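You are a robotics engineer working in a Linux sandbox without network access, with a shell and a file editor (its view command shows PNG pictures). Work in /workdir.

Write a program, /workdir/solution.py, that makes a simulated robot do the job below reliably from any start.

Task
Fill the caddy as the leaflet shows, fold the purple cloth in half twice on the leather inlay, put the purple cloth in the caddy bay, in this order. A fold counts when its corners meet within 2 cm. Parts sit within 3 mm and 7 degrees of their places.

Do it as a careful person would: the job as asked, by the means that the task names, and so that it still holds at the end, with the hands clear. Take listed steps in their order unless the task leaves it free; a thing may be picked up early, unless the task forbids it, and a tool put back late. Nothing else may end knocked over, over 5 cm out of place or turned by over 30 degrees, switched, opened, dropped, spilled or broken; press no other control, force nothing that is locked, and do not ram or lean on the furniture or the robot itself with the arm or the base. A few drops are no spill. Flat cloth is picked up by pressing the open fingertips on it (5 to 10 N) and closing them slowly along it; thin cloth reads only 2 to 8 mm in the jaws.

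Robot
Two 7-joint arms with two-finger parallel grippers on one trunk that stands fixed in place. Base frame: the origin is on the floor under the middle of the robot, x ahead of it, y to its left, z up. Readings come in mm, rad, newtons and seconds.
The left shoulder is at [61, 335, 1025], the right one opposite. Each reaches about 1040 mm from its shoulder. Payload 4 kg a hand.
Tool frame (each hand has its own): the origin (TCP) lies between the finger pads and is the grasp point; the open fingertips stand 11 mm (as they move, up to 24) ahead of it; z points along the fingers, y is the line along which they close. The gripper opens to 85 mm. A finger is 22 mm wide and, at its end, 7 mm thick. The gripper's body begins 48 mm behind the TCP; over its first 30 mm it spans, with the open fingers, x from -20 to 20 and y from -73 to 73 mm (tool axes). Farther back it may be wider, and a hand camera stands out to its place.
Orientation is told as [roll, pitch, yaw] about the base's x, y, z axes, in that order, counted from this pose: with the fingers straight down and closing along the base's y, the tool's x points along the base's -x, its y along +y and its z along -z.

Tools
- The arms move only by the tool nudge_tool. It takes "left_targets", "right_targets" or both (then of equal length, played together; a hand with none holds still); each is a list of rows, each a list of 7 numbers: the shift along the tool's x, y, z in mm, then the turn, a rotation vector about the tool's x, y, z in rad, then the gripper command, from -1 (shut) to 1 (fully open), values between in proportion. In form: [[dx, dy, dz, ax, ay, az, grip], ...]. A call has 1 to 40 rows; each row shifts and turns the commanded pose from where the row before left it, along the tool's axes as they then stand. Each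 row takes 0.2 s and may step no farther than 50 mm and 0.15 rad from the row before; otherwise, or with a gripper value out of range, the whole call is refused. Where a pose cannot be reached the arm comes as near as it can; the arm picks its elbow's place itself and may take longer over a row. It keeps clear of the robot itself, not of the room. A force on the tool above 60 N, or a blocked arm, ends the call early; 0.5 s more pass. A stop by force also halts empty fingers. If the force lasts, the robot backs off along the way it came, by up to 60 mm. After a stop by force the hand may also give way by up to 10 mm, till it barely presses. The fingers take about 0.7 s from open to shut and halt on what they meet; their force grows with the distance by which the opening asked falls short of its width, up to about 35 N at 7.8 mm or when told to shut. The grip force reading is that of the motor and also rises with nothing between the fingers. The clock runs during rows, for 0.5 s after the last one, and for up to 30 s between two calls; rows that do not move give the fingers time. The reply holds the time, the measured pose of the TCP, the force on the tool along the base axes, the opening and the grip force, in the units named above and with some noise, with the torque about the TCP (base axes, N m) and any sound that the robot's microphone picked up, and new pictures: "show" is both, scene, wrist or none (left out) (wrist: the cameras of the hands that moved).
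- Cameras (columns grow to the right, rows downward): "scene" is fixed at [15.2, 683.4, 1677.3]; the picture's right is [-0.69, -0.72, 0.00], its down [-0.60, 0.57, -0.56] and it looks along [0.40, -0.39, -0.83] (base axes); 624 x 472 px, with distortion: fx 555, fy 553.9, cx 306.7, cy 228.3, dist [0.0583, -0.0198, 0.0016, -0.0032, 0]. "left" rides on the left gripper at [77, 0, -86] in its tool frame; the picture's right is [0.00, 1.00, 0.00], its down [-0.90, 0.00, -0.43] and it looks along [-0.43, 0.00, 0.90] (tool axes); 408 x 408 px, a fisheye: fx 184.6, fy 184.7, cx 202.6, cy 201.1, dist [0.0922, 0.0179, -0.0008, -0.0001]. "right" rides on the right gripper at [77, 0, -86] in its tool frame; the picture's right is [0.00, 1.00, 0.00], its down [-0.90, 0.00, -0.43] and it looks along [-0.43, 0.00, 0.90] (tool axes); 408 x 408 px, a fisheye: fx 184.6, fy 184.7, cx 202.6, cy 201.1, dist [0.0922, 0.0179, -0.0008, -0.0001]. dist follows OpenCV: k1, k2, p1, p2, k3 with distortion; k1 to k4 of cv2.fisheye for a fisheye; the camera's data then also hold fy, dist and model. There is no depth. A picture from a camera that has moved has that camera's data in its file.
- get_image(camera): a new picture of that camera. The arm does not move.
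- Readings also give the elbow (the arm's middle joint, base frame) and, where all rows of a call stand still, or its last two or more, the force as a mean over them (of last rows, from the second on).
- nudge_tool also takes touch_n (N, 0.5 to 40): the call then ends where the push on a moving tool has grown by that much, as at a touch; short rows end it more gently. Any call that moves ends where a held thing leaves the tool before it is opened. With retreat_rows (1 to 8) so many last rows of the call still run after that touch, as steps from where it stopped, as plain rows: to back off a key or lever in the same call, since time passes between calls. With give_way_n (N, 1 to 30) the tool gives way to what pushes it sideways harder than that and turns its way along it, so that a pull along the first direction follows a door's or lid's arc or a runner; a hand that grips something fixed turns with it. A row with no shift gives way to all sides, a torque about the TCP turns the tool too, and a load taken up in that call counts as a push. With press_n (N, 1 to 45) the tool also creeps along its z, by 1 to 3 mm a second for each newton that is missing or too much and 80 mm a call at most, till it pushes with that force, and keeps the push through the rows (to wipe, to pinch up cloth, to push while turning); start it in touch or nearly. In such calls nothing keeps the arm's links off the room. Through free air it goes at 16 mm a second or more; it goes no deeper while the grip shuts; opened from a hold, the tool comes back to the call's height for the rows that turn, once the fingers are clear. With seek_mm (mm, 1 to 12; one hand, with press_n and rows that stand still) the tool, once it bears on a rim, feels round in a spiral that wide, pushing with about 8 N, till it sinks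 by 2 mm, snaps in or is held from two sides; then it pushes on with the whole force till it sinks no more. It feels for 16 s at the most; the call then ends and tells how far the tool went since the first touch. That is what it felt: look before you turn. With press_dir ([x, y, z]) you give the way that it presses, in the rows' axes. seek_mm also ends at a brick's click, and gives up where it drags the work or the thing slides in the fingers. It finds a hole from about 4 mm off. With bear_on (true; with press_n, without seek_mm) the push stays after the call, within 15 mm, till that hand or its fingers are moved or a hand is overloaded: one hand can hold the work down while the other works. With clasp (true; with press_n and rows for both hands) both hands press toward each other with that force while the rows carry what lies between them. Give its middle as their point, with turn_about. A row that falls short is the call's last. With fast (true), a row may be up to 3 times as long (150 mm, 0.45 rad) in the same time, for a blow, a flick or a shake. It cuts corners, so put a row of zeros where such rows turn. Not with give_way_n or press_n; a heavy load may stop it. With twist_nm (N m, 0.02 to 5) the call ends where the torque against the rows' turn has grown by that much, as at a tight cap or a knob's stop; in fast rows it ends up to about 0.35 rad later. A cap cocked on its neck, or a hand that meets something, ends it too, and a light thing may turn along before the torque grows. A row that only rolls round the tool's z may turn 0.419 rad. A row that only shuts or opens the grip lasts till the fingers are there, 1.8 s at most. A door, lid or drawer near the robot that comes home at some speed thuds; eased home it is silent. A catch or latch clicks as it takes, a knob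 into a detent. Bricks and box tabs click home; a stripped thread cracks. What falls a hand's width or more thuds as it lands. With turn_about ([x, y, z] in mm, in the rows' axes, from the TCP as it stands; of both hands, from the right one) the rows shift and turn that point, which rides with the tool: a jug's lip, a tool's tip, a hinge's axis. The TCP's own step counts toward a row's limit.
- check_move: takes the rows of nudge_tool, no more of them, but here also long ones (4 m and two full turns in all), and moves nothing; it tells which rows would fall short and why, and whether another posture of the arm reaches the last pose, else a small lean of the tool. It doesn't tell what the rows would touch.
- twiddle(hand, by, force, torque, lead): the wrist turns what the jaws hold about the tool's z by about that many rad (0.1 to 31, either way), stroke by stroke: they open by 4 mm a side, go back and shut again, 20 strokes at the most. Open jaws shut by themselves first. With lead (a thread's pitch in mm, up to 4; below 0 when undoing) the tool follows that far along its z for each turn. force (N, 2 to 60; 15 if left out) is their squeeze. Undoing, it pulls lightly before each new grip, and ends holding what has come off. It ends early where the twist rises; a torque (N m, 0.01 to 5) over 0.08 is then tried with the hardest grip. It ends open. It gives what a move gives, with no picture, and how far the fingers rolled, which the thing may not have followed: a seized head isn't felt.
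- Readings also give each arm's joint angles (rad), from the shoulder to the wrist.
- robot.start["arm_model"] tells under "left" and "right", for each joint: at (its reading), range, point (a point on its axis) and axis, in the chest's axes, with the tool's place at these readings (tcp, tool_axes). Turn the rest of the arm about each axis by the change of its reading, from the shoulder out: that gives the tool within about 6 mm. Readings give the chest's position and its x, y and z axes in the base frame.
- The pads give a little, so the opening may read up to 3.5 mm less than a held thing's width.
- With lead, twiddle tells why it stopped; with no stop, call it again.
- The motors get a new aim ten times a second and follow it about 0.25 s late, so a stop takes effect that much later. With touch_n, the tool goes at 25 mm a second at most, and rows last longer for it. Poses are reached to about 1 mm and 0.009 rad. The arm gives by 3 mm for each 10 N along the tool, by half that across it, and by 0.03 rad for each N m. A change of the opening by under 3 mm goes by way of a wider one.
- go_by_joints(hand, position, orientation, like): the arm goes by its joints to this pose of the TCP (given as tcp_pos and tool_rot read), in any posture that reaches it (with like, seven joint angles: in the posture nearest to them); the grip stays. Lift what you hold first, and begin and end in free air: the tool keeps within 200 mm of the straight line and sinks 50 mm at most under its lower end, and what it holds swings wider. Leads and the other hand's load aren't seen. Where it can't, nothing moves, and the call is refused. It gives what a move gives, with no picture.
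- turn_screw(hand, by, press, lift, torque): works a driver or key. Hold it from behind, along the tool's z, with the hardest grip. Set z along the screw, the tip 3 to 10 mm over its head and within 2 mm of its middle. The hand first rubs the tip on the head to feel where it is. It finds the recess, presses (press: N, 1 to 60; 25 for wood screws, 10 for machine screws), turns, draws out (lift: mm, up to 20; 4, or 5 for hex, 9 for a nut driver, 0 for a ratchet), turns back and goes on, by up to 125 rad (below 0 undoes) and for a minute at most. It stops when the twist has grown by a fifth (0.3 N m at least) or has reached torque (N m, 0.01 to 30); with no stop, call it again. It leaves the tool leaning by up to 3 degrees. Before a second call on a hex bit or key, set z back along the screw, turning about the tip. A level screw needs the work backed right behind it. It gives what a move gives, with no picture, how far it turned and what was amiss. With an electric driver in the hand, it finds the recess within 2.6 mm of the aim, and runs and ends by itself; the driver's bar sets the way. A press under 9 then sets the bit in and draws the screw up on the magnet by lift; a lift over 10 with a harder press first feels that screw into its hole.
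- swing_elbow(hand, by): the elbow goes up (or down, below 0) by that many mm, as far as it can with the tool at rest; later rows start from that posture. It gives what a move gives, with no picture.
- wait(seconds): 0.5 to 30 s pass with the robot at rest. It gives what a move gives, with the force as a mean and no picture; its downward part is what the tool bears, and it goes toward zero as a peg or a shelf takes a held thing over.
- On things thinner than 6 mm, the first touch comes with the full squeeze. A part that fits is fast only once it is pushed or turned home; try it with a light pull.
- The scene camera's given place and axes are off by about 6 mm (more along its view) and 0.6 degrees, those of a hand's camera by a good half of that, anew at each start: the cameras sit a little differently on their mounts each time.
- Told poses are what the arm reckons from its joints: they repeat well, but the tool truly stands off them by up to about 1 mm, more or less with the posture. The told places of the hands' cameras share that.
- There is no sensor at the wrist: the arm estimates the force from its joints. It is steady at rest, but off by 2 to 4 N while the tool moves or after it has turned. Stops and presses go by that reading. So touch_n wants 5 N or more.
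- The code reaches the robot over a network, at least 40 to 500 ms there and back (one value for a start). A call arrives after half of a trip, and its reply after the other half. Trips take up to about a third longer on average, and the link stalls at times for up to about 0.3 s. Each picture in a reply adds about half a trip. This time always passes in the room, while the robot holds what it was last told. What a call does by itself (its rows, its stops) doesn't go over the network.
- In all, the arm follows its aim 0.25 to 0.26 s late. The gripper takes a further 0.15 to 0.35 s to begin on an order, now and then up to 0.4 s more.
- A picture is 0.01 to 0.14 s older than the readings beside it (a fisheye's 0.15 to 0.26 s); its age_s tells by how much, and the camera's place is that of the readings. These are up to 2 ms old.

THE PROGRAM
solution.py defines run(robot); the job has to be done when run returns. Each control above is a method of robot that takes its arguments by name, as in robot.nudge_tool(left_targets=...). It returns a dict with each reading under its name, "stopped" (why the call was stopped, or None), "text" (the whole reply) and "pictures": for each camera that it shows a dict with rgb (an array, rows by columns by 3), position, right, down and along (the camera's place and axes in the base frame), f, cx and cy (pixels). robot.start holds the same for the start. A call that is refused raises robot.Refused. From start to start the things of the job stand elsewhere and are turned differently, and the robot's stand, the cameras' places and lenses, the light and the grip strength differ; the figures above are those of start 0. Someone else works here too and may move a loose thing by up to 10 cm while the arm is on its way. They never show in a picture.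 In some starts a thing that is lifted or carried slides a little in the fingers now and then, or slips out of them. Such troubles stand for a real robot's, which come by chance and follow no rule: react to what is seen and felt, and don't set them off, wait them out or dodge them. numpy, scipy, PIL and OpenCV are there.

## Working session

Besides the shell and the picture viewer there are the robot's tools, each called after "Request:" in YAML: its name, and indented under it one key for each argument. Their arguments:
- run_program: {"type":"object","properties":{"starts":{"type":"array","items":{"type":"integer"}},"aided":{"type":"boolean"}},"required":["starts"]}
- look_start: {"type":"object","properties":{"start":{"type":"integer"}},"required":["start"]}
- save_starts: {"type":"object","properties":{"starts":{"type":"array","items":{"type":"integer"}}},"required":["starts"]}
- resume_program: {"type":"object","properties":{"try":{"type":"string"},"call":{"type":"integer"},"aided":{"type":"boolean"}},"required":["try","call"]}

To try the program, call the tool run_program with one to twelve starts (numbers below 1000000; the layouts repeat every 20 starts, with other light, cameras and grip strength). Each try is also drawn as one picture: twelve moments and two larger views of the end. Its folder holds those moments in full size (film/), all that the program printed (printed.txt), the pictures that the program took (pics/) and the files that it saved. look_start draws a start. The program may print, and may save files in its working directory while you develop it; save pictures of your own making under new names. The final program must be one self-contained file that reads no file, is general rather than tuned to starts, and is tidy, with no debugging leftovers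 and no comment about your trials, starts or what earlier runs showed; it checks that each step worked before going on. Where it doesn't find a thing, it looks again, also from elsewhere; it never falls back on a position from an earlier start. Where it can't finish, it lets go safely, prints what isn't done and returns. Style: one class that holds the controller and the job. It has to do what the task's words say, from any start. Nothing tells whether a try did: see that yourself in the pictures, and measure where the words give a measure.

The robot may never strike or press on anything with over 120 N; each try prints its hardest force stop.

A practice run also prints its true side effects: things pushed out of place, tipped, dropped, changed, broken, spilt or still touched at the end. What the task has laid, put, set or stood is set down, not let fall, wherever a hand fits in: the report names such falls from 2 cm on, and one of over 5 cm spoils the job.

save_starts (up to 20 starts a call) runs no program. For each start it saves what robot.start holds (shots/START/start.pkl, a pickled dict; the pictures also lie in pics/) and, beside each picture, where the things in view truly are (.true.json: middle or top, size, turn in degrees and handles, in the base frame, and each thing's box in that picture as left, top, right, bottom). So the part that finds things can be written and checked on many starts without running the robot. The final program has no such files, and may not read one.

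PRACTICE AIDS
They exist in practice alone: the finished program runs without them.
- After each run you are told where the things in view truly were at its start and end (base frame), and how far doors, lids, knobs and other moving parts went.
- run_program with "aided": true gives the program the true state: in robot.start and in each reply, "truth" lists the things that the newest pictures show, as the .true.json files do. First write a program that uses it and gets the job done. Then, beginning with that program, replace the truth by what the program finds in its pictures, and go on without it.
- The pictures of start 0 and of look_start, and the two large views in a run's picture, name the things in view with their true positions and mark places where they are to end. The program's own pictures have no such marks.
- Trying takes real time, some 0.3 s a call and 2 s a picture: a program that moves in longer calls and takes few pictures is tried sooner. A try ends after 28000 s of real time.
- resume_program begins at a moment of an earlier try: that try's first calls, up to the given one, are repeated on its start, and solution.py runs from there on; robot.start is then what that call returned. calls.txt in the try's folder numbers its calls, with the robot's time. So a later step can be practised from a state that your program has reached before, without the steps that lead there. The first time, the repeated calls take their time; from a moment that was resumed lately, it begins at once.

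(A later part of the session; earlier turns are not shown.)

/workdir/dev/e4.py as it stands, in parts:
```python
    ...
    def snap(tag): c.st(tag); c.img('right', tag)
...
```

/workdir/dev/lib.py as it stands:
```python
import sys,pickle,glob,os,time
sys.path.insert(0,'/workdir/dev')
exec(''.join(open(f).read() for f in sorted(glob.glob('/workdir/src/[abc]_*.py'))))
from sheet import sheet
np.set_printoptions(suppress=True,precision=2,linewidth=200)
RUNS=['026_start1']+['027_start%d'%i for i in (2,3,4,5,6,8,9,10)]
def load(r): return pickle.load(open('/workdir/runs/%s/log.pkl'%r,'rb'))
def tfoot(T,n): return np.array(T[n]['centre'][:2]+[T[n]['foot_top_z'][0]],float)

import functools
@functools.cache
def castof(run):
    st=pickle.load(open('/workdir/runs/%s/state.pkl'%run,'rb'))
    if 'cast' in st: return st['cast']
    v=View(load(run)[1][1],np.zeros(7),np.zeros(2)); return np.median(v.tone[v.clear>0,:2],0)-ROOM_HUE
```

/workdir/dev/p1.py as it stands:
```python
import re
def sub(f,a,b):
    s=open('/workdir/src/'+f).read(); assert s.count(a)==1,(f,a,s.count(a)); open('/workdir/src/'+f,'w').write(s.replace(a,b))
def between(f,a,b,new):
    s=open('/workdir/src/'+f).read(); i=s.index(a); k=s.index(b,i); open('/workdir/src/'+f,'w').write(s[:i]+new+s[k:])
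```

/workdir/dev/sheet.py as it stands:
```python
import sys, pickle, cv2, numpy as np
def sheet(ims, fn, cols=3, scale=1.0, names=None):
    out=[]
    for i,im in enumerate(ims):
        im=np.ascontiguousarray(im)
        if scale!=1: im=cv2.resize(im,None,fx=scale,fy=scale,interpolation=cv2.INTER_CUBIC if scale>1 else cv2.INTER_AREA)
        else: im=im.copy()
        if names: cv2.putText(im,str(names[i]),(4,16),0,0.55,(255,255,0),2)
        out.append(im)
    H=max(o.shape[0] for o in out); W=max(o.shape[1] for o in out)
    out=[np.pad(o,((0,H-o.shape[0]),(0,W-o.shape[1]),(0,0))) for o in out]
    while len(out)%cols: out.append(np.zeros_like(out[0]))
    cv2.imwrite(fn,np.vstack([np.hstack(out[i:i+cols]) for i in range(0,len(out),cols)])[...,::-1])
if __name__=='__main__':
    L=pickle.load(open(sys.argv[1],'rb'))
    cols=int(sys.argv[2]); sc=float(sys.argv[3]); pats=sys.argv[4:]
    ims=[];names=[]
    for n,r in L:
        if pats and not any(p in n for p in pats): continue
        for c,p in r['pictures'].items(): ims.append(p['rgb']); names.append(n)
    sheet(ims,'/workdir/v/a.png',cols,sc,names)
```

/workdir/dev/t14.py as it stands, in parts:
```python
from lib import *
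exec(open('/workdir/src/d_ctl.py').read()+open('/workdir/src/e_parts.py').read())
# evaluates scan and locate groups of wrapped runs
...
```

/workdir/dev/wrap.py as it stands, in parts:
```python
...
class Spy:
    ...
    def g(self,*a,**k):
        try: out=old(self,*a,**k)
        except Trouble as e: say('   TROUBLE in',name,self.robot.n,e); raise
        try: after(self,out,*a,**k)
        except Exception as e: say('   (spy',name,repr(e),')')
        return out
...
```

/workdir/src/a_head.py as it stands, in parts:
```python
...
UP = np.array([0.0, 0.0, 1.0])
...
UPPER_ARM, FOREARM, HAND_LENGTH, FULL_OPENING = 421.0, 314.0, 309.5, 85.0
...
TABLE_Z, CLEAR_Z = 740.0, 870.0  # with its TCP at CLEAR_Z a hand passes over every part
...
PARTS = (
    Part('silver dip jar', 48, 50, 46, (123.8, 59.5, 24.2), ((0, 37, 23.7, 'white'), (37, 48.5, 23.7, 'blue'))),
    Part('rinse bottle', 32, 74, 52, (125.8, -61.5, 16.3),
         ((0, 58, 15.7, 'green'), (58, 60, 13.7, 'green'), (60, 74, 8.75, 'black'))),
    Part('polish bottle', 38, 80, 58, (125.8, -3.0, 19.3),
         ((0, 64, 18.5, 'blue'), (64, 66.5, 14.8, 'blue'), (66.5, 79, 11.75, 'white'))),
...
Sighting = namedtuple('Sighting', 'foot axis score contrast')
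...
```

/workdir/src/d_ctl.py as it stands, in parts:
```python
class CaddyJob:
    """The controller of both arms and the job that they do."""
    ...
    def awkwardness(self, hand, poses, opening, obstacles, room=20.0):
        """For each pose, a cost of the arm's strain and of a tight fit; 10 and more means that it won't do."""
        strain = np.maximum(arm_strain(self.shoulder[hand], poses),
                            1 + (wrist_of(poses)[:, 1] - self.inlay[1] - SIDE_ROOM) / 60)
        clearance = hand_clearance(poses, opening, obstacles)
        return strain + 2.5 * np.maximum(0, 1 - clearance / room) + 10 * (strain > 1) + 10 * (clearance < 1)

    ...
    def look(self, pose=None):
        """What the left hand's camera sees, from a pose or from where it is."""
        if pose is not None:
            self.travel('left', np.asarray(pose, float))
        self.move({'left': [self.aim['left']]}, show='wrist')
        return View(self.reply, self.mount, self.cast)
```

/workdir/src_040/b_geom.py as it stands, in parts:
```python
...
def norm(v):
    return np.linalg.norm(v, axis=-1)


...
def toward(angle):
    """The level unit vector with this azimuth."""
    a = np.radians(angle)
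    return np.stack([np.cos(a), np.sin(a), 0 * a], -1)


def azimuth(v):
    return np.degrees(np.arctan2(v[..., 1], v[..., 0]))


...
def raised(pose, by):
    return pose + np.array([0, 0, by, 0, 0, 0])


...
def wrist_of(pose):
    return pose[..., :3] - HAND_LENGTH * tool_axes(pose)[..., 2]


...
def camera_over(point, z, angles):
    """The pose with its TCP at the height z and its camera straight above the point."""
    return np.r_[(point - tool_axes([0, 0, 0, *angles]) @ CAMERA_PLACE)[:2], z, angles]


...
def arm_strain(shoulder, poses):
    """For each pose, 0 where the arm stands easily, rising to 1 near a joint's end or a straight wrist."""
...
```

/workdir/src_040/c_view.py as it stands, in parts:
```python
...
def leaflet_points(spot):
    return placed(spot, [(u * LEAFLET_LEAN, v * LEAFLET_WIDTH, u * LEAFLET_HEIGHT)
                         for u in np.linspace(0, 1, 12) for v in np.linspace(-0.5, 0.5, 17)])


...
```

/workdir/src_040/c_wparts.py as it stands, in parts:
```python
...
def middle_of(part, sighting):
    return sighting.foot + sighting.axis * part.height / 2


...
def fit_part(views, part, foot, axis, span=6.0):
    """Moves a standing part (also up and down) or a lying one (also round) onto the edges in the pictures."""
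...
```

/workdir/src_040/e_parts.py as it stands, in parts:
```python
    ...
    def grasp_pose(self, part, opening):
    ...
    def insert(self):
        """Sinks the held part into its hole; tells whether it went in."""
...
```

```bash
cd /workdir; for R in runs/081_*; do echo "== ${R##*/}"; grep -E "VARIANT|cloth [0-9]|pk |rub|tip_ridge|has_moved|TROUBLE|MOVED|STOP|Error|SOUND" $R/notes.txt | cut -c1-140; tail -2 $R/printed.txt | cut -c1-200; done
```

```text
== 081_start220
VARIANT 0 (1, 44, -4.5)
cloth 171 size [257 255] flat [500.2 232. ]
  pk pinched 184 w 2.1 3.7 along [-112 -105  112  104] across [241  -8  -6 243] z [1 1 1 2]
cloth 195 size [130 258] strip top-bottom L [ 7 -5 -1] R [11 -4  0] len 249 at [405. 234.]
   STOP 207 453.5 nudge_tool stopped in row 16 (right hand): the held thing left the tool; the commanded pose is now the measured one [516.1
  pk pinched 209 w 2.1 0.0 along [-105  111  112 -102] across [-3 13 20  4] z [2 2 1 1]
cloth 217 size [131 254] strip top-bottom L [ 9 -6 -1] R [11 -4 -1] len 242 at [403. 244.]
  pk pinched 230 w 2.1 2.8 along [-100  107  110  -99] across [-13   2  14  -2] z [2 2 1 1]
cloth 241 size [131 130] SPREAD 19 (c3 c0 c1 c2) along [-1 -3  8 -3] across [ 8 -6 -9  7] z [2 3 1 1]
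  rub 250 w [6.9]
cloth 259 size [106 129] SPREAD 47 (c3 c0 c1 c2) along [13 -9  1 -5] across [ -1 -23  19   5] z [ 5 22  5  6]
The caddy is filled and the folded cloth lies in its bay.
== 081_start221
VARIANT 1 (1, 19, -4.5)
cloth 176 size [256 254] flat [417.8 231. ]
  pk pinched 189 w 2.0 2.0 along [-109  -93  125  103] across [239 -11   0 247] z [1 1 1 2]
cloth 200 size [140 255] strip top-bottom L [ 8 10 -1] R [-29  11  -1] len 249 at [404. 205.]
  pk pinched 213 w 2.8 0.4 along [-113  122  115 -121] across [25 67 31 33] z [2 1 1 1]
cloth 221 size [147 254] strip top-bottom L [ 8  9 -1] R [-33  13   0] len 246 at [410. 205.]
  pk pinched 234 w 2.8 0.0 along [-115  121  115 -123] across [26 70 32 33] z [2 1 1 1]
cloth 242 size [150 254] strip top-bottom L [ 8 10 -1] R [-34  14   0] len 246 at [413. 204.]
  pk pinched 255 w 3.6 0.8 along [-113  121  114 -122] across [24 73 34 32] z [2 1 1 1]
   STOP 256 577.7 nudge_tool stopped in row 4 (right hand): the held thing left the tool; the commanded pose is now the measured one [510.5,
Stopped: the cloth was not laid down. Not done: fold it again; put it in the bay.
== 081_start222
VARIANT 2 (1, 19, -4.5)
cloth 181 size [257 255] flat [498.8  78. ]
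   STOP 193 452.3 nudge_tool stopped in row 16 (left hand): the held thing left the tool; the commanded pose is now the measured one [500.1,
  pk pinched 195 w 2.0 2.0 along [-108 -106  110  104] across [240 -10 -11 239] z [1 1 1 2]
cloth 206 size [130 258] strip top-bottom L [ 8 -3 -1] R [ 4 -1  0] len 249 at [402. 172.]
  pk pinched 219 w 1.7 0.0 along [-115  129  130 -112] across [ 9 37 40 17] z [2 1 1 1]
cloth 227 size [137 250] strip top-bottom L [ 5 -7 -1] R [ 4 -1  0] len 244 at [409. 158.]
  pk pinched 238 w 2.0 0.0 along [-110  128  128 -108] across [24 45 50 25] z [2 1 1 1]
cloth 245 size [140 251] strip top-bottom L [ 3 -7 -1] R [ 6 -5  0] len 247 at [412. 162.]
  pk pinched 257 w 2.7 0.0 along [-110  128  130 -106] across [22 46 53 23] z [2 1 1 1]
cloth 266 size [139 251] strip top-bottom L [ 2 -7 -1] R [ 8 -6  0] len 246 at [414. 166.]
  pk pinched 278 w 2.4 0.0 along [-111  126  129 -107] across [21 44 51 22] z [2 1 1 1]
cloth 288 size [139 250] strip top-bottom L [ 2 -7 -1] R [ 8 -7  0] len 246 at [416. 171.]
  pk pinched 300 w 2.0 0.0 along [-109  127  130 -105] across [19 45 52 20] z [2 1 1 1]
cloth 309 size [140 252] strip top-bottom L [ 0 -9 -1] R [ 9 -8  0] len 245 at [417. 170.]
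Stopped: the fingers do not get hold of the cloth. Not done: fold it again; put it in the bay.
== 081_start223
VARIANT 3 (0, 19, -5)
cloth 172 size [257 254] flat [517.8 231. ]
  pk pinched 185 w 1.9 2.9 along [-112 -104  112  105] across [239 -11  -8 241] z [1 1 1 2]
cloth 196 size [131 254] strip top-bottom L [ 6 -4 -1] R [ 3 -3  0] len 249 at [402. 203.]
  pk pinched 209 w 4.0 0.0 along [-122  120  119 -119] across [19 25 31 26] z [2 1 1 1]
cloth 217 size [134 249] strip top-bottom L [ 5 -2 -1] R [ 8 -1  0] len 247 at [405. 212.]
  pk pinched 230 w 1.9 1.3 along [-123  113  118 -120] across [16 13 28 23] z [2 1 1 1]
   STOP 231 503.6 nudge_tool stopped in row 4 (right hand): the held thing left the tool; the commanded pose is now the measured one [513.2,
Stopped: the cloth was not laid down. Not done: fold it again; put it in the bay.
== 081_start224
VARIANT 4 (1, 44, -4.5)
cloth 171 size [259 255] flat [541.5 207. ]
  pk pinched 184 w 2.1 2.1 along [-108 -106  112  105] across [244  -6  -7 242] z [1 1 1 2]
cloth 196 size [130 256] strip top-bottom L [ 8 -5 -1] R [ 6 -3  0] len 248 at [402. 202.]
  pk pinched 209 w 2.1 2.4 along [-107  110  109 -104] across [ 1 12 16 11] z [2 2 1 1]
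cloth 220 size [128 132] SPREAD 15 (c3 c0 c1 c2) along [-3 -4  8 -1] across [ 1 -4 -4  8] z [2 4 1 1]
  rub 229 w [6.3]
cloth 236 size [120 130] SPREAD 13 (c3 c0 c1 c2) along [-2 -4  8 -1] across [ 3 -6 -3  6] z [7 9 6 6]
The caddy is filled and the folded cloth lies in its bay.
== 081_start225
VARIANT 5 (1, 19, -3)
cloth 173 size [258 254] flat [575.5 128.8]
  pk pinched 183 w 2.0 2.0 along [-111 -106  110  104] across [244  -6  -7 242] z [1 1 1 2]
cloth 194 size [130 257] strip top-bottom L [ 7 -3 -1] R [ 2 -3 -1] len 250 at [418. 204.]
  pk pinched 207 w 2.0 0.0 along [-130  117  114 -123] across [27 24 25 31] z [2 2 1 1]
cloth 215 size [135 251] strip top-bottom L [ 5 -3 -1] R [ 0  1 -1] len 246 at [423. 208.]
  pk pinched 228 w 2.4 0.0 along [-125  121  117 -119] across [23 29 27 27] z [2 2 1 1]
cloth 235 size [135 253] strip top-bottom L [ 6 -4 -1] R [ 2  0 -1] len 246 at [424. 210.]
  pk pinched 247 w 8.4 0.0 along [-125  122  120 -118] across [22 23 24 25] z [2 2 1 1]
cloth 254 size [136 252] strip top-bottom L [ 5 -6 -1] R [ 2 -1  0] len 245 at [427. 214.]
  pk pinched 267 w 2.0 0.0 along [-125  120  119 -120] across [19 24 25 22] z [2 2 1 1]
cloth 275 size [135 253] strip top-bottom L [ 5 -5 -1] R [ 2  1 -1] len 245 at [427. 216.]
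  pk pinched 288 w 1.6 0.0 along [-126  121  119 -120] across [23 25 26 26] z [2 2 1 1]
cloth 295 size [136 252] strip top-bottom L [ 7 -5 -1] R [ 3  0 -1] len 246 at [429. 217.]
Stopped: the fingers do not get hold of the cloth. Not done: fold it again; put it in the bay.
== 081_start226
VARIANT 6 (1, 44, -3)
   STOP 76 154.8 nudge_tool stopped in row 4 (left hand): the held thing left the tool; the commanded pose is now the measured one [510.9, -
   TROUBLE in grasp 76 the left hand did not get there: stopped in row 4 (left hand): the held thing left the tool; the commanded pose is no
cloth 203 size [258 256] flat [468.5 254. ]
  pk pinched 216 w 2.2 2.2 along [-110 -108  109  105] across [244  -5  -6 244] z [1 1 1 2]
cloth 227 size [130 259] strip top-bottom L [ 7 -3 -1] R [ 4 -2  0] len 249 at [402. 239.]
  pk pinched 240 w 3.2 2.2 along [-111  108  107 -104] across [ 9  9 13 14] z [2 2 1 1]
cloth 251 size [134 133] SPREAD 25 (c3 c0 c1 c2) along [-3  1  6 -4] across [  2 -11  -3  13] z [1 4 1 1]
  rub 260 w [4.3]
cloth 267 size [128 130] SPREAD 13 (c3 c0 c1 c2) along [-5  0  7 -2] across [ 2 -2 -4  4] z [7 9 6 7]
Looking again: the left hand did not get there: stopped in row 4 (left hand): the held thing left the tool; the commanded pose is now the measured one.
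The caddy is filled and the folded cloth lies in its bay.
== 081_start227
VARIANT 7 (1, 19, -6)
   MOVED 152 364.5 silver dip jar [639.0, 580.0, 770.0] [639.0, 586.0, 770.0] 48.0 48.0 tilt 0 tcp [581.6, 545.2, 802.4]
   MOVED 152 364.5 polish bottle [641.0, 518.0, 785.0] [640.0, 523.0, 785.0] 10.0 9.0 tilt 0 tcp [581.6, 545.2, 802.4]
   MOVED 152 364.5 rinse bottle [641.0, 458.0, 782.0] [640.0, 463.0, 782.0] -18.0 -18.0 tilt 0 tcp [581.6, 545.2, 802.4]
   MOVED 152 364.5 rouge stick [582.0, 585.0, 774.0] [581.0, 593.0, 774.0] 22.0 22.0 tilt 0 tcp [581.6, 545.2, 802.4]
   MOVED 152 364.5 wax stick [581.0, 493.0, 775.0] [579.0, 499.0, 775.0] -88.0 -89.0 tilt 0 tcp [581.6, 545.2, 802.4]
   MOVED 152 364.5 caddy [515.0, 520.0, 754.0] [513.0, 527.0, 754.0] -90.0 -90.0 tilt 0 tcp [581.6, 545.2, 802.4]
cloth 183 size [257 255] flat [578.5 236.5]
  pk pinched 196 w 1.9 2.4 along [ -91 -105  112  102] across [251   1  -4 244] z [1 1 1 2]
cloth 208 size [130 262] strip top-bottom L [-5 -8 -1] R [ 3 -8 -1] len 249 at [406. 210.]
  pk pinched 220 w 1.9 0.0 along [-127  119  120 -118] across [29 31 33 23] z [2 2 1 1]
cloth 228 size [130 257] strip top-bottom L [ 0 -6 -1] R [ 2 -2  0] len 246 at [408. 204.]
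  pk pinched 241 w 1.6 0.0 along [-125  121  118 -117] across [24 33 33 22] z [2 2 1 1]
cloth 249 size [132 255] strip top-bottom L [ 2 -5 -1] R [ 2  0 -1] len 245 at [409. 207.]
  pk pinched 261 w 1.6 0.0 along [-126  117  114 -117] across [34 42 41 32] z [2 2 1 1]
cloth 269 size [137 250] strip top-bottom L [ 1 -7 -1] R [ 0  2 -1] len 241 at [413. 204.]
  pk pinched 282 w 1.6 0.0 along [-127  117  113 -119] across [36 40 39 34] z [2 2 1 1]
cloth 289 size [137 247] strip top-bottom L [ 4 -6 -1] R [ 0  2 -1] len 241 at [414. 198.]
  pk pinched 301 w 1.9 0.0 along [-129  111  112 -118] across [43 39 38 35] z [2 2 1 1]
cloth 310 size [141 250] strip top-bottom L [-2 -9 -1] R [ 1 -3 -1] len 244 at [417. 204.]
Stopped: the fingers do not get hold of the cloth. Not done: fold it again; put it in the bay.
== 081_start228
VARIANT 1 (1, 19, -4.5)
   STOP 52 111.4 nudge_tool .2
   TROUBLE in grasp 52 the left hand did not get there: out of reach
   STOP 72 146.4 nudge_tool .2
   TROUBLE in grasp 72 the left hand did not get there: out of reach
   STOP 92 184.1 nudge_tool .2
   TROUBLE in grasp 92 the left hand did not get there: out of reach
   STOP 124 251.8 nudge_tool .2
   TROUBLE in grasp 124 the left hand did not get there: out of reach
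   STOP 156 319.5 nudge_tool .2
   TROUBLE in grasp 156 the left hand did not get there: out of reach
   STOP 189 387.9 nudge_tool .2
   TROUBLE in grasp 189 the left hand did not get there: out of reach
   STOP 222 455.7 nudge_tool .2
   TROUBLE in grasp 222 the left hand did not get there: out of reach
   STOP 256 525.6 nudge_tool .2
   TROUBLE in grasp 256 the left hand did not get there: out of reach
Looking again: the left hand did not get there: out of reach.
Stopped: not all parts went in. Not done: fill the caddy; find the cloth; fold the cloth once; fold it again; put it in the bay.
== 081_start229
VARIANT 9 (1, 44, -4.5)
cloth 174 size [257 254] flat [390.5 145.2]
  pk pinched 187 w 2.0 2.0 along [-110 -104  112  105] across [240  -9  -9 241] z [1 1 1 2]
cloth 197 size [129 253] strip top-bottom L [ 7 -2 -1] R [ 3 -2  0] len 249 at [402. 202.]
  pk pinched 209 w 2.0 2.0 along [-111  106  106 -105] across [ 7  9 13 12] z [2 1 1 1]
cloth 219 size [129 133] SPREAD 17 (c3 c0 c1 c2) along [ 0 -3  5 -2] across [-3 -7 -1 10] z [1 3 1 2]
  rub 225 w [4.0]
cloth 232 size [126 126] SPREAD 13 (c3 c0 c1 c2) along [-2  1  2  0] across [ 0 -8  4  4] z [7 8 6 6]
The caddy is filled and the folded cloth lies in its bay.
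== 081_start230
VARIANT 10 (1, 19, -4.5)
cloth 173 size [257 255] flat [575.5 119.5]
  pk pinched 184 w 2.3 2.3 along [-111 -106  109  105] across [244  -7  -7 242] z [1 1 1 2]
cloth 196 size [130 257] strip top-bottom L [ 9 -4 -1] R [ 2 -2  0] len 248 at [402. 174.]
  pk pinched 209 w 1.6 0.0 along [-124  118  116 -120] across [21 25 28 26] z [2 2 1 1]
cloth 216 size [133 255] strip top-bottom L [ 7 -4 -1] R [ 4  1 -1] len 246 at [406. 176.]
  pk pinched 228 w 3.1 1.6 along [-125  119  117 -119] across [21 26 29 26] z [2 2 1 1]
   STOP 229 544.2 nudge_tool stopped in row 4 (right hand): the held thing left the tool; the commanded pose is now the measured one [511.0,
Stopped: the cloth was not laid down. Not done: fold it again; put it in the bay.
== 081_start231
VARIANT 11 (0, 19, -5)
   STOP 85 164.6 nudge_tool stopped in row 4 (left hand): the held thing left the tool; the commanded pose is now the measured one [510.0, -
   TROUBLE in grasp 85 the left hand did not get there: stopped in row 4 (left hand): the held thing left the tool; the commanded pose is no
cloth 202 size [256 255] flat [490.   92.5]
  pk pinched 215 w 2.0 2.0 along [-108 -106  112  104] across [243  -7  -6 244] z [1 1 1 2]
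cloth 227 size [130 258] strip top-bottom L [ 7 -2 -1] R [ 4 -2  0] len 250 at [403. 173.]
  pk pinched 239 w 1.6 0.0 along [-129  118  115 -123] across [33 24 25 35] z [2 2 1 1]
cloth 247 size [134 254] strip top-bottom L [ 6 -4 -1] R [ 3  2 -1] len 244 at [406. 173.]
  pk pinched 260 w 1.6 0.0 along [-125  120  117 -121] across [23 29 28 28] z [2 2 1 1]
cloth 268 size [134 252] strip top-bottom L [ 7 -1 -1] R [ 0  3 -1] len 245 at [407. 169.]
  pk pinched 281 w 2.0 0.0 along [-124  119  115 -123] across [24 27 27 28] z [2 1 1 1]
cloth 289 size [134 252] strip top-bottom L [ 7 -2 -1] R [ 1  4 -1] len 244 at [406. 162.]
  pk pinched 302 w 1.6 0.0 along [-127  119  114 -124] across [30 26 24 34] z [2 2 1 1]
cloth 310 size [132 250] strip top-bottom L [ 8  0 -1] R [ 1  5 -1] len 245 at [406. 161.]
  pk pinched 323 w 1.6 0.0 along [-125  121  116 -122] across [23 29 28 29] z [2 2 1 1]
cloth 331 size [134 251] strip top-bottom L [ 7 -2 -1] R [ 0  5 -1] len 242 at [405. 153.]
Looking again: the left hand did not get there: stopped in row 4 (left hand): the held thing left the tool; the commanded pose is now the measured one.
Stopped: the fingers do not get hold of the cloth. Not done: fold it again; put it in the bay.
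```

```bash
cd /workdir && head -14 runs/081_start228/notes.txt | cut -c1-220; sed -n '/def plan_grasp/,/def insert/p' src/e_parts.py | head -120; grep -n "def arm_strain" -A22 src/b_geom.py
```

```text
VARIANT 1 (1, 19, -4.5)
   joints right 3 [-1.14, 0.131, -0.627, 1.719, -0.005, 1.164, 0.524]
   joints left 5 [-0.553, 0.054, -0.579, 1.785, 0.04, 1.138, -0.037]
   find_holes 19 [412.8 520.6 767.5  -0.2]
survey 19 [420. 229. 740.   0.] [664. 247. 740. -12.] [414.4 520.8 767.5   0.1] [ 2.5 -0.8  0.3 -2.3  1.  -3.3 -0. ]
scan 31 wax 1.27 e1 sil 1.02 e2 swa 0.98 e2 dus 0.93 e2 rou 0.86 e1 pol 0.76 e1 rin 0.62 e1
silver 43 t89 score 0.68 8.6 err [  1.1   0.1 -97. ] pose [-23.8  -0.1] hold [ 0.   0.4 45.7] w 48.0 q [-0.2  0.1  1.3 -0.6]
      in True 49 [-17.8  -0.1] [414.4 521.4 767.5   0.1]
   STOP 52 111.4 nudge_tool .2
right_finger_force: 0.0
right_joint angles: [-1.138, 0.131, -0.623, 1.717, -0.007, 1.164, 0.525]
right_elbow: [75.0, -378.9, 1441.8]
left joints allow a turn about the tool's z of: [4.712, -3.142]
 [208.8, 230.1, 870.8]
73:def arm_strain(shoulder, poses):
74-    """For each pose, 0 where the arm stands easily, rising to 1 near a joint's end or a straight wrist."""
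75-    poses = np.atleast_2d(poses)
76-    axes = tool_axes(poses)
77-    fingers, camera = axes[:, :, 2], axes[:, :, 0]
78-    reach = wrist_of(poses) - shoulder
79-    span, out = norm(reach), unit(reach)
80-    sideways = unit(np.cross(UP, out))
81-    bend = np.clip((FOREARM ** 2 + span ** 2 - UPPER_ARM ** 2) / (2 * FOREARM * span), -1, 1)[:, None]
82-    forearm = out * bend - np.cross(out, sideways) * np.sqrt(1 - bend ** 2)
83-    pitch = np.degrees(np.arccos(np.clip((forearm * fingers).sum(1), -1, 1)))
84-    hinge = unit(np.cross(forearm, fingers) + 0.3 * sideways)
85-    twist = np.degrees(np.arctan2((camera * hinge).sum(1), (camera * np.cross(fingers, hinge)).sum(1)))
86-    return np.max([0 * span, (span - 650) / 60, (350 - span) / 70, (abs(twist) - 100) / 38,
87-                   (pitch - 92) / 18, (35 - pitch) / 25], 0)
88-
89-
90-def hand_clearance(poses, opening, points):
91-    """For each pose, the least distance between the hand with its camera and the points."""
92-    poses = np.atleast_2d(poses)
93-    tip, half = tip_length(opening), opening / 2
94-    boxes = np.array([  # from and to along the tool's x, half the size along its y, from and to along its z
95-        (-11, 11, half + 7.5, tip - 18, tip), (-14, 14, half + 14, tip - 38, tip - 18),
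```

```bash
cd /workdir && cat src/e_parts.py
```

```text
    # ------------------------------------------------------------ finding things

    def survey(self):
        """Finds the inlay, the leaflet and the caddy from high up, and calibrates the camera on the caddy."""
        self.move({hand: [raised(self.aim[hand], HOME[hand][2] - self.aim[hand][2])] for hand in HANDS})
        for hand in reversed(HANDS):
            self.ease_arm(hand, HOME[hand])
        view, views = self.look([450, 170, 1060, -10, 25, 0]), []
        self.cast = np.median(view.tone[view.clear > 0, :2], 0) - ROOM_HUE
        for stations in (((450, 170), (420, -90), (450, 430)), ((380, 480), (560, 400), (580, 150), (520, -60))):
            views += [self.look([x, y, 1060, self.bearing('left', [x, y, 0]) / 2, 25, 0]) for x, y in stations]
            found = [find_inlay(views), find_leaflet(views),
                     find_caddy(views, PARTS, WORK_MIDDLE, WORK_HALF, np.arange(0, 360, 3.0))]
            if min(score for _, score in found) > 0.35:
                break
        else:
            raise Trouble('the inlay, the leaflet or the caddy is not in sight')
        self.inlay, self.leaflet, self.caddy = (spot for spot, _ in found)
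        self.leaflet_points = leaflet_points(self.leaflet)
        holes = placed(self.caddy, [96, 0, 0])
        views += [self.look(camera_over(holes + [0, aside, 0], CLEAR_Z, [heading, tilt, 0]))
                  for aside, heading, tilt in ((-30, -70, 0), (0, 0, 10), (30, 70, 0))]
        self.find_holes(views[-2])
        for _ in range(2):
            self.caddy, self.mount, _ = fit_caddy(views[-3:] + views[:3:2], self.caddy, PARTS, self.mount)
        for view in views:
            view.remount(self.mount)
        self.inlay, self.leaflet = find_inlay(views)[0], find_leaflet(views[:-3])[0]
        self.leaflet_points = leaflet_points(self.leaflet)

    def find_holes(self, view):
        """Finds the caddy anew, near where it was, and fits it to its free holes."""
        for back in (0, 60, 120):
            if back:
                view = self.look(camera_over(placed(self.caddy, [90 - back, 0, 0]), CLEAR_Z + back, [0, 15, 0]))
            spot, score = find_caddy([view], self.waiting, self.caddy, 130, self.caddy[3] + np.arange(-45, 46, 2.0))
            if score > 0.25:
                self.caddy = spot
                if self.waiting:
                    self.caddy = fit_caddy([view], spot, self.waiting)[0]
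                return
        raise Trouble('the caddy is not in sight')

    def hole(self, part):
        return placed(self.caddy, [*part.hole[:2], 0])

    def on_table(self, points):
        """Which points lie where a loose part may be: on the table or in the bay, and not under the leaflet."""
        on_leaflet, on_caddy = ((points - spot[:3]) @ yawed(spot[3]) for spot in (self.leaflet, self.caddy))
        return ((points[..., 0] > self.inlay[0] - INLAY_SIDE / 2 - 35)
                & ((on_leaflet[..., 0] < -5) | (abs(on_leaflet[..., 1]) > LEAFLET_WIDTH / 2))
                & ((abs(on_caddy[..., :2]) > CADDY_SIZE / 2 + 6).any(-1)
                   | (abs(on_caddy[..., :2] - BAY_MIDDLE) < BAY_SIZE / 2 - 7).all(-1)))

    def search(self, views, parts, grid):
        """Notes where the parts are, standing or else lying, so that no two share a place."""
        for part in parts:
            self.seen.pop(part, None)
        for lying in (False, True):
            missing = [part for part in parts if part not in self.seen or self.seen[part].score < 0.4]
            allowed = self.on_table(grid)
            for other in set(self.seen) - set(missing):
                allowed &= norm((grid - middle_of(other, self.seen[other]))[..., :2]) > other.width / 2 + 5
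            found = [(part, self.seen.pop(part)) for part in missing if part in self.seen]
            found += [(part, sighting) for part in missing for sighting in sightings(views, part, grid, allowed, lying)]
            for part, sighting in sorted(found, key=lambda pair: -pair[1].score):
                taken = any(norm((middle_of(other, there) - middle_of(part, sighting))[:2]) < 22
                            for other, there in self.seen.items())
                if sighting.score > 0.17 and part not in self.seen and not taken:
                    self.seen[part] = sighting

    def scan(self, thorough=False):
        """Looks over the table for all the waiting parts, and once more from elsewhere if one is missing."""
        grid = level_grid(WORK_MIDDLE + 2 * UP, WORK_HALF, 4.0)
        views, (x, y) = [], self.inlay[:2]
        rounds = ([(-140, -30), (-140, -200), (-140, -370), (70, -370), (70, -200), (70, -30)],
                  [(40, 150), (-40, 300), (-140, 150), (-40, -110), (-40, -450), (170, -300)])
        for stations in rounds:
            for ahead, aside in stations:
                point = np.array([max(x + ahead, 300), y + aside, CLEAR_Z + 50])
                poses = poses_at(point, [self.bearing('left', point) * 0.6], range(0, 60, 10))
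                costs = self.awkwardness('left', poses, FULL_OPENING, self.leaflet_points, 50)
                best = (costs + abs(poses[:, 4] - 20 * (ahead > 0)) / 100).argmin()
                if costs[best] < 10:
                    views.append(self.look(poses[best]))
            self.search(views, self.waiting, grid)
            if sum(seen.score > 0.35 for seen in self.seen.values()) == len(self.waiting) and not thorough:
                break

    def obstacles(self, but):
        """Points on the leaflet and on all the parts but one."""
        loose = [hull_points(part, seen.foot, seen.axis) for part, seen in self.seen.items() if part != but]
        stowed = [hull_points(part, self.hole(part) - HOLE_DEPTH * UP) for part in PARTS if part not in self.waiting]
        return np.vstack([self.leaflet_points, *loose, *stowed])

    def locate(self, part):
        """Looks at a part closely from two sides; gives those views."""
        for _ in range(3):
            if part not in self.seen:
                break
            middle = middle_of(part, self.seen[part])
            views, bearing = [], self.bearing('left', middle)
            for side in (1, -1):
                station = middle + 85 * toward(bearing + side * 120)
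                poses = np.array([camera_over(station, CLEAR_Z, [bearing + turn, tilt, 0])
                                  for turn in (0, -40, 40) for tilt in range(0, 60, 10)])
                costs = self.awkwardness('left', poses, FULL_OPENING, self.leaflet_points, 40)
                views.append(self.look(poses[(costs + np.arange(len(poses)) / 20).argmin()]))
            self.seen[part] = fit_part(views, part, *self.seen[part][:2], 10.0)
            if self.seen[part].score < 0.22:
                self.search(views, [part], level_grid(np.r_[middle[:2], TABLE_Z + 2], 130, 4.0))
            if part in self.seen and norm(middle_of(part, self.seen[part]) - middle) < 20:
                return views
        raise Trouble(f'the {part.name} is not where it was')

    # ------------------------------------------------------------ filling the caddy

    def best_hold(self, part, poses, opening, extra=0.0):
        """The easiest of the poses at which the fingers may come down round a part or leave it."""
        obstacles = self.obstacles(part)
        costs = np.max([self.awkwardness('left', raised(poses, up), opening, obstacles) for up in (0, 30, 70)], 0)
        best = (costs + extra).argmin()
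        if costs[best] >= 10:
            raise Trouble(f'there is no room for the hand at the {part.name}')
        return poses[best]

    def check_hold(self, part):
        if abs(self.width('left') - part.width + 1) > 3.5:
            raise Trouble(f'the {part.name} is not in the fingers')

    def grasp_pose(self, part, opening):
        seen = self.seen[part]
        if seen.axis[2] < 0.5:
            return self.best_hold(part, self.lying_grasps(part, seen), opening)
        headings = self.bearing('left', seen.foot) + np.arange(-120, 121, 15)
        poses = poses_at(seen.foot + part.grip_at * UP, headings, range(0, 70, 10))
        poses[:, 2] += poses[:, 4] / 12
        return self.best_hold(part, poses, opening, poses[:, 4] / 40 + abs(poses[:, 3] - headings.mean() / 2) / 200)

    def grasp(self, part):
        """Takes a part and lifts it, after a last look from right above it."""
        opening = min(part.width + 24, FULL_OPENING)
        for leeway in (3.5, 8):
            views = self.locate(part)
            seen, goal = self.seen[part], self.grasp_pose(part, opening)
            self.travel('left', np.r_[raised(goal, CLEAR_Z - 15 - goal[2]), opening])
            views.append(self.look())
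            check = fit_part(views[-1:], part, seen.foot, seen.axis)
            if check.score > 0.4 / leeway and norm((check.foot - seen.foot)[:2]) < leeway:
                break
        else:
            raise Trouble(f'the {part.name} has moved')
        self.seen[part] = fit_part(views, part, seen.foot, seen.axis, 3.0)
        goal[:2] += (middle_of(part, self.seen[part]) - middle_of(part, seen))[:2]
        if self.feel('left', goal, 6) and self.pose('left')[2] > goal[2] + 4:
            raise Trouble(f'the fingers met something at the {part.name}')
        self.settle({'left': goal})
        self.set_jaws(['left'], 0, rest=4)
        self.check_hold(part)
        seen, offset = self.seen[part], self.pose('left')[:3] - self.seen[part].foot
        turn = 90 * np.sign(seen.axis @ toward(goal[3])) * (seen.axis[2] < 0.5)
        forward = toward(goal[3]) if turn == 0 else -np.sign(turn) * UP
        self.held = Hold(part, goal[4] + turn, offset @ forward, offset @ seen.axis)
        self.go('left', raised(goal, self.carry_height() - goal[2]), step=25)
        self.check_hold(part)

    def lying_grasps(self, part, seen):
        """Grasps from which a quarter turn of the wrist stands a lying part up."""
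        point, poses = seen.foot + seen.axis * (part.height - 18), []
        for turn, tilts in ((0, (-25, -15)), (180, (55, 65))):
            for tilt in tilts:
                angles = [self.facing('left', point, azimuth(seen.axis) + turn), tilt, 0]
                lowest = tips_at(np.r_[point[:2], seen.foot[2] - part.width / 2 + 3], angles, part.width)
                poses.append(lowest if lowest[2] > point[2] else np.r_[point, angles])
        return np.array(poses)

    def carry_height(self):
        return max(CLEAR_Z - 15, TABLE_Z + 95 + self.held.up)

    def holding_at(self, foot, headings):
        """The poses that hold the part upright with its foot at a point."""
        poses = poses_at(foot + self.held.up * UP, headings, [self.held.tilt])
        poses[:, :3] += self.held.ahead * toward(poses[:, 3])
        return poses

    def release(self):
        """Opens the fingers a little and draws them up and off the part."""
        part, self.held = self.held.part, None
        self.set_jaws(['left'], part.width + 9)
        pose = self.aim['left']
        self.go('left', raised(pose, 40), np.r_[raised(pose, CLEAR_Z - pose[2]), FULL_OPENING], step=25)

    def set_down(self):
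        """Stands the held part on a free place of the inlay."""
        part = self.held.part
        feet = placed(self.inlay, level_grid(np.zeros(3), 120, 60).reshape(-1, 3))
        feet = feet[norm((feet[:, None] - self.obstacles(part))[..., :2]).min(1) > 60]
        poses = np.vstack([self.holding_at(foot, self.bearing('left', foot) + np.arange(-120, 121, 30)) for foot in feet])
        away = norm((poses - self.aim['left'])[:, :2]) / 1500 + abs(poses[:, 3] - self.aim['left'][3]) / 400
        goal = self.best_hold(part, poses, FULL_OPENING, away + norm((poses[:, :3] - self.inlay[:3])[:, :2]) / 400)
        self.travel('left', raised(goal, self.carry_height() - goal[2]), step=30)
        self.go('left', raised(goal, 15), step=20)
        self.feel('left', raised(goal, -15), 6)
        self.seen[part] = Sighting(np.r_[goal[:2], TABLE_Z], UP, 1.0, 0.0)
        self.release()

    def insert(self):
        """Sinks the held part into its hole; tells whether it went in."""
        part = self.held.part
        headings = self.bearing('left', self.hole(part)) + np.arange(-105, 106, 15)
        poses = self.holding_at(self.hole(part) - HOLE_DEPTH * UP, headings)
        angles = self.best_hold(part, poses, part.width + 9, abs(headings - self.aim['left'][3]) / 300)[3:]
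        for _ in range(3):
            behind = self.hole(part) - (77 + angles[1] / 2) * toward(angles[0])
            self.travel('left', np.r_[behind[:2], self.carry_height(), angles], step=30)
            view = self.look()
            self.check_hold(part)
            spot, _, share = fit_caddy([view], self.caddy, [part])
            if share > 0.6 and norm(spot[:2] - self.caddy[:2]) < 3:
                break
            self.find_holes(view)
        else:
            raise Trouble(f'the hole of the {part.name} is not clear')
        self.caddy = spot
        rim = self.holding_at(self.hole(part), angles[:1])[0]
        self.go('left', raised(rim, self.carry_height() - rim[2]), raised(rim, 10), step=20)
        self.settle({'left': raised(rim, 10)})
        self.feel('left', raised(rim, -HOLE_DEPTH - 8))
        if self.pose('left')[2] > rim[2] - 15:
            down = [float(x) for x in -UP @ tool_axes(rim)]
            self.move({'left': [self.aim['left']]}, rest=2, press_n=10, seek_mm=6, press_dir=down)
        self.check_hold(part)
        if self.pose('left')[2] > rim[2] - 12:
            self.go('left', raised(rim, self.carry_height() - rim[2]), step=20)
            return False
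        self.release()
        return True

    def check_caddy(self):
        """Puts each part whose hole shows empty back among the waiting ones."""
        view = self.look(camera_over(placed(self.caddy, [20, 0, 0]), CLEAR_Z + 30, [0, 15, 0]))
        self.waiting = [part for part in PARTS if fit_caddy([view], self.caddy, [part])[2] > 0.85]
        if self.waiting:
            raise Trouble(f'the {self.waiting[0].name} is not in its hole')

    def stow(self, part):
        """One go at bringing a part into its hole. A part that lies or is held askew is stood up for the next go."""
        self.grasp(part)
        if not -10 < self.held.tilt < 45 or not self.insert():
            self.set_down()
            return
        self.waiting.remove(part)
        del self.seen[part]

    def recover(self):
        """Frees the left hand after trouble: what it still holds is set down."""
        if self.held and self.width('left') > self.held.part.width - 5:
            self.set_down()
        self.held, pose = None, self.aim['left']
        self.set_jaws(['left'], min(FULL_OPENING, self.width('left') + 12))
        self.move({'left': [raised(pose, max(0, CLEAR_Z - pose[2]))]}, step=25)
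        self.set_jaws(['left'], FULL_OPENING)
        self.ease_arm('left', HOME['left'])

    def fill_caddy(self):
        self.scan()
        troubles = 0
        for _ in range(4 * len(PARTS)):
            try:
                if not self.waiting:
                    return self.check_caddy()
                self.stow(self.waiting[0])
                if self.reply['left_joint angles'][5] < 0.2:
                    self.ease_arm('left', HOME['left'])
            except Trouble as trouble:
                troubles += 1
                print(f'Looking again: {trouble}.')
                self.recover()
                if troubles == 8:
                    break
                self.scan(thorough=troubles > 2)
        raise Trouble('not all parts went in')
```

```bash
cd /workdir && python - <<'P'
import pickle,numpy as np
np.set_printoptions(suppress=True,precision=1,linewidth=200)
exec(open('dev/lib.py').read())
S=pickle.load(open('runs/081_start228/snap.pkl','rb'))
for n in (49,50,51,52,53): print(n,pickle.loads(S[n])['aim']['left'])
d=pickle.loads(S[52]); sh=d['shoulder']['left']; print(sh, d['seen'][1])
m=np.array([267,188,778.]); b=azimuth(m-sh); print(b)
for side in (1,-1):
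    st=m+85*toward(b+side*120)
    P=np.array([camera_over(st,CLEAR_Z,[b+turn,tilt,0]) for turn in (0,-40,40) for tilt in range(0,60,10)])
    print(side,st); print(np.c_[P,arm_strain(sh,P),wrist_of(P),norm(wrist_of(P)-sh)][[0,1,2,3,6,7,12,13]])
P
grep -c . runs/081_start228/printed.txt; grep -n "STOP 52" -A6 runs/081_start228/notes.txt | head -3; grep -n "def camera_over" -A6 src/b_geom.py; sed -n 50,54p runs/081_start228/calls.txt
```

```text
49 [538.22 580.92 870.2  -17.82  -0.09  -0.06]
50 [255.72 347.8  870.   -75.05  -0.09  -0.06]
51 [255.81 347.7  870.   -74.99  -0.13  -0.11]
52 [208.8  230.1  870.8  -43.92   0.     0.11]
53 [208.85 230.15 870.8  -43.92   0.     0.06]
[  60.2  335.4 1024.8] (array([267.93, 188.91, 741.7 ]), array([0., 0., 1.]), np.float64(0.6202080822307163), np.float64(6.775715259908755))
-35.47997813422585
1 [275.12 272.61 778.  ]
[[ 212.41  317.3   870.    -35.48    0.      0.      1.89  212.41  317.3  1179.5   217.78]
 [ 225.67  307.86  870.    -35.48   10.      0.      2.24  181.9   339.05 1174.8   193.2 ]
 [ 240.43  297.34  870.    -35.48   20.      0.      2.61  154.23  358.78 1160.83  167.01]
 [ 256.24  286.07  870.    -35.48   30.      0.      3.01  130.22  375.89 1138.03  139.16]
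 [ 255.81  347.15  870.    -75.48    0.      0.      1.43  255.81  347.15 1179.5   249.67]
 [ 259.89  331.39  870.    -75.48   10.      0.      1.52  246.42  383.42 1174.8   243.89]
 [ 198.36  266.54  870.      4.52    0.      0.      1.88  198.36  266.54 1179.5   218.54]
 [ 214.58  267.83  870.      4.52   10.      0.      2.22  161.01  263.59 1174.8   194.47]]
-1 [189.67 152.72 778.  ]
[[ 126.96  197.42  870.    -35.48    0.      0.      1.89  126.96  197.42 1179.5   217.78]
 [ 140.22  187.97  870.    -35.48   10.      0.      2.24   96.45  219.16 1174.8   193.2 ]
 [ 154.98  177.45  870.    -35.48   20.      0.      2.61   68.78  238.89 1160.83  167.01]
 [ 170.79  166.18  870.    -35.48   30.      0.      3.01   44.77  256.   1138.03  139.16]
 [ 170.36  227.26  870.    -75.48    0.      0.      1.88  170.36  227.26 1179.5   218.54]
 [ 174.44  211.51  870.    -75.48   10.      0.      2.22  160.97  263.53 1174.8   194.47]
 [ 112.91  146.66  870.      4.52    0.      0.      1.43  112.91  146.66 1179.5   249.67]
 [ 129.13  147.94  870.      4.52   10.      0.      1.52   75.55  143.7  1174.8   243.89]]
9
9:   STOP 52 111.4 nudge_tool .2
10-right_finger_force: 0.0
11-right_joint angles: [-1.138, 0.131, -0.623, 1.717, -0.007, 1.164, 0.525]
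54:def camera_over(point, z, angles):
55-    """The pose with its TCP at the height z and its camera straight above the point."""
56-    return np.r_[(point - tool_axes([0, 0, 0, *angles]) @ CAMERA_PLACE)[:2], z, angles]
57-
58-
59-def tip_length(opening):
60-    """How far the fingertips stand ahead of the TCP."""
50 108.0 s nudge_tool
51 108.8 s nudge_tool
52 111.4 s nudge_tool
53 112.8 s nudge_tool
54 113.6 s nudge_tool
```

```bash
cd /workdir && python - <<'P'
exec(open('/workdir/dev/p1.py').read())
between('e_parts.py',"            views, bearing = [], self.bearing('left', middle)","            self.seen[part] = fit_part(views, part, *self.seen[part][:2], 10.0)",'''            views = [self.look(self.station(middle, side)) for side in (1, -1)]
''')
sub('e_parts.py',"    def locate(self, part):",'''    def station(self, point, side):
        """An easy pose from which the camera sees a point from its left (1) or its right (-1)."""
        bearing = self.bearing('left', point)
        choices = np.array(list(product((120, 90, 60), (0, -40, 40, -80, 80), range(-20, 60, 10))))
        poses = np.array([camera_over(point + 85 * toward(bearing + side * around), CLEAR_Z, [bearing + turn, tilt, 0])
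                          for around, turn, tilt in choices])
        costs = self.awkwardness('left', poses, FULL_OPENING, self.leaflet_points, 40)
        return poses[(costs + abs(choices - [120, 0, 0]) @ [1 / 60, 1 / 110, 1 / 150]).argmin()]

    def locate(self, part):''')
P
cat > dev/t31.py <<'P'
import json
exec(open('/workdir/dev/lib.py').read())
exec(''.join(open(f).read() for f in sorted(glob.glob('/workdir/src/[def]_*.py'))))
for i in range(20):
    st=pickle.load(open('/workdir/shots/%d/start.pkl'%i,'rb')); T={}
    for f in glob.glob('/workdir/shots/%d/**/*.true.json'%i,recursive=True):
        d=json.load(open(f)); d=d if isinstance(d,list) else d.get('things',d)
        for t in d: T[t['name']]=t
    j=CaddyJob(SimpleNamespace(start=st)); t=T['leather inlay']; j.inlay=np.r_[t.get('top',t.get('centre'))[:2],740,0]
    l=T.get('silver care set leaflet')
    j.leaflet=np.r_[(np.r_[l['centre'][:2],740]-67*toward(l['yaw']+90)),l['yaw']+90] if l else np.r_[j.inlay[:3]+[250,0,0],0]
    j.leaflet_points=leaflet_points(j.leaflet); j.caddy=np.r_[j.inlay[:2]+[-5,290],767.5,0]
    j.seen={p:Sighting(np.r_[T[p.name]['centre'][:2],T[p.name]['foot_top_z'][0]],UP,1,1) for p in PARTS if p.name in T}
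    out=[]
    for p in list(j.seen):
        m=middle_of(p,j.seen[p]); P=[j.station(m,s) for s in (1,-1)]
        c=[j.awkwardness('left',x[None],85,j.leaflet_points,40)[0] for x in P]
        try: g=j.grasp_pose(p,min(p.width+24,85)); gs=arm_strain(j.shoulder['left'],[g,raised(g,855-g[2])]).max(); gt=g[4]
        except Trouble as e: gs=gt=99
        if max(c)>0.6 or gs>0.6 or gt>30: out.append('%s@%s st %.1f %.1f grasp %.1f tilt %d'%(p.name[:5],m[:2].astype(int),*c,gs,gt))
        j.waiting.remove(p); del j.seen[p]
    print(i,len(T),out)
P
python dev/t31.py
```

```text
0 12 []
1 13 []
2 13 []
3 12 []
4 12 []
5 12 []
6 12 []
7 13 []
8 13 ['rinse@[267 188] st 0.7 0.7 grasp 1.0 tilt 10']
9 13 []
10 12 []
11 12 ['rinse@[ 758 -111] st 0.1 0.1 grasp 0.3 tilt 40']
12 13 []
13 12 []
14 12 []
15 11 ['dusti@[826 -25] st 0.0 0.0 grasp 0.4 tilt 40']
16 13 []
17 12 []
18 13 []
19 13 []
```

```bash
cd /workdir && python - <<'P'
exec(open('/workdir/dev/p1.py').read())
sub('d_ctl.py',"return strain + 2.5 *","return strain + strain ** 2 + 2.5 *")
P
python dev/t31.py | grep -v "\[\]"; tail -22 runs/081_start220/calls.txt | tr '\n' ';'; grep -A12 "SPREAD 19" runs/081_start220/notes.txt | cut -c1-200; ls runs/081_start220/film; python - <<'P'
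import sys,pickle
sys.path.insert(0,'/workdir/dev')
from sheet import sheet
ims=[];names=[]
for run in ('081_start220','081_start224','081_start226','081_start229'):
    L=pickle.load(open('/workdir/runs/%s/log.pkl'%run,'rb'))
    for t,r in L[-5:]:
        if 'stow' in t or 'pinch_m' in t or 'look_at' in t:
            ims.append(r['pictures']['left']['rgb'][40:330,60:350].copy()); names.append('%s %d'%(run[-3:],r['n']))
sheet(ims,'/workdir/v/a.png',5,1.1,names)
P
```

```text
5 12 ['silve@[776 -57] st 0.0 0.0 grasp 0.1 tilt 40']
8 13 ['rinse@[267 188] st 0.2 0.2 grasp 1.0 tilt 10']
11 12 ['rinse@[ 758 -111] st 0.1 0.1 grasp 0.3 tilt 40']
15 11 ['dusti@[826 -25] st 0.0 0.0 grasp 0.1 tilt 50']
239 549.2 s go_by_joints;240 551.6 s nudge_tool;241 552.6 s nudge_tool;242 555.9 s nudge_tool;243 557.0 s nudge_tool;244 561.4 s nudge_tool;245 562.5 s nudge_tool;246 564.4 s nudge_tool;247 565.7 s nudge_tool;248 566.9 s nudge_tool;249 568.1 s nudge_tool;250 578.9 s nudge_tool;251 581.1 s nudge_tool;252 586.5 s nudge_tool;253 589.4 s nudge_tool;254 596.2 s nudge_tool;255 598.0 s nudge_tool;256 601.4 s nudge_tool;257 602.4 s nudge_tool;258 604.1 s nudge_tool;259 605.1 s nudge_tool;260 606.4 s nudge_tool;cloth 241 size [131 130] SPREAD 19 (c3 c0 c1 c2) along [-1 -3  8 -3] across [ 8 -6 -9  7] z [2 3 1 1]
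   find_holes 243 [516.8 571.7 767.5  -1. ]
  rub 250 w [6.9]
  pinch_middle True 10 7 () edges 58.6 -67.1
cloth 259 size [106 129] SPREAD 47 (c3 c0 c1 c2) along [13 -9  1 -5] across [ -1 -23  19   5] z [ 5 22  5  6]
end 260 606.4 elbow 261.9 254
00_0s.png
01_29s.png
02_54s.png
03_88s.png
04_111s.png
05_145s.png
06_196s.png
07_248s.png
08_312s.png
09_394s.png
10_495s.png
11_607s.png
```

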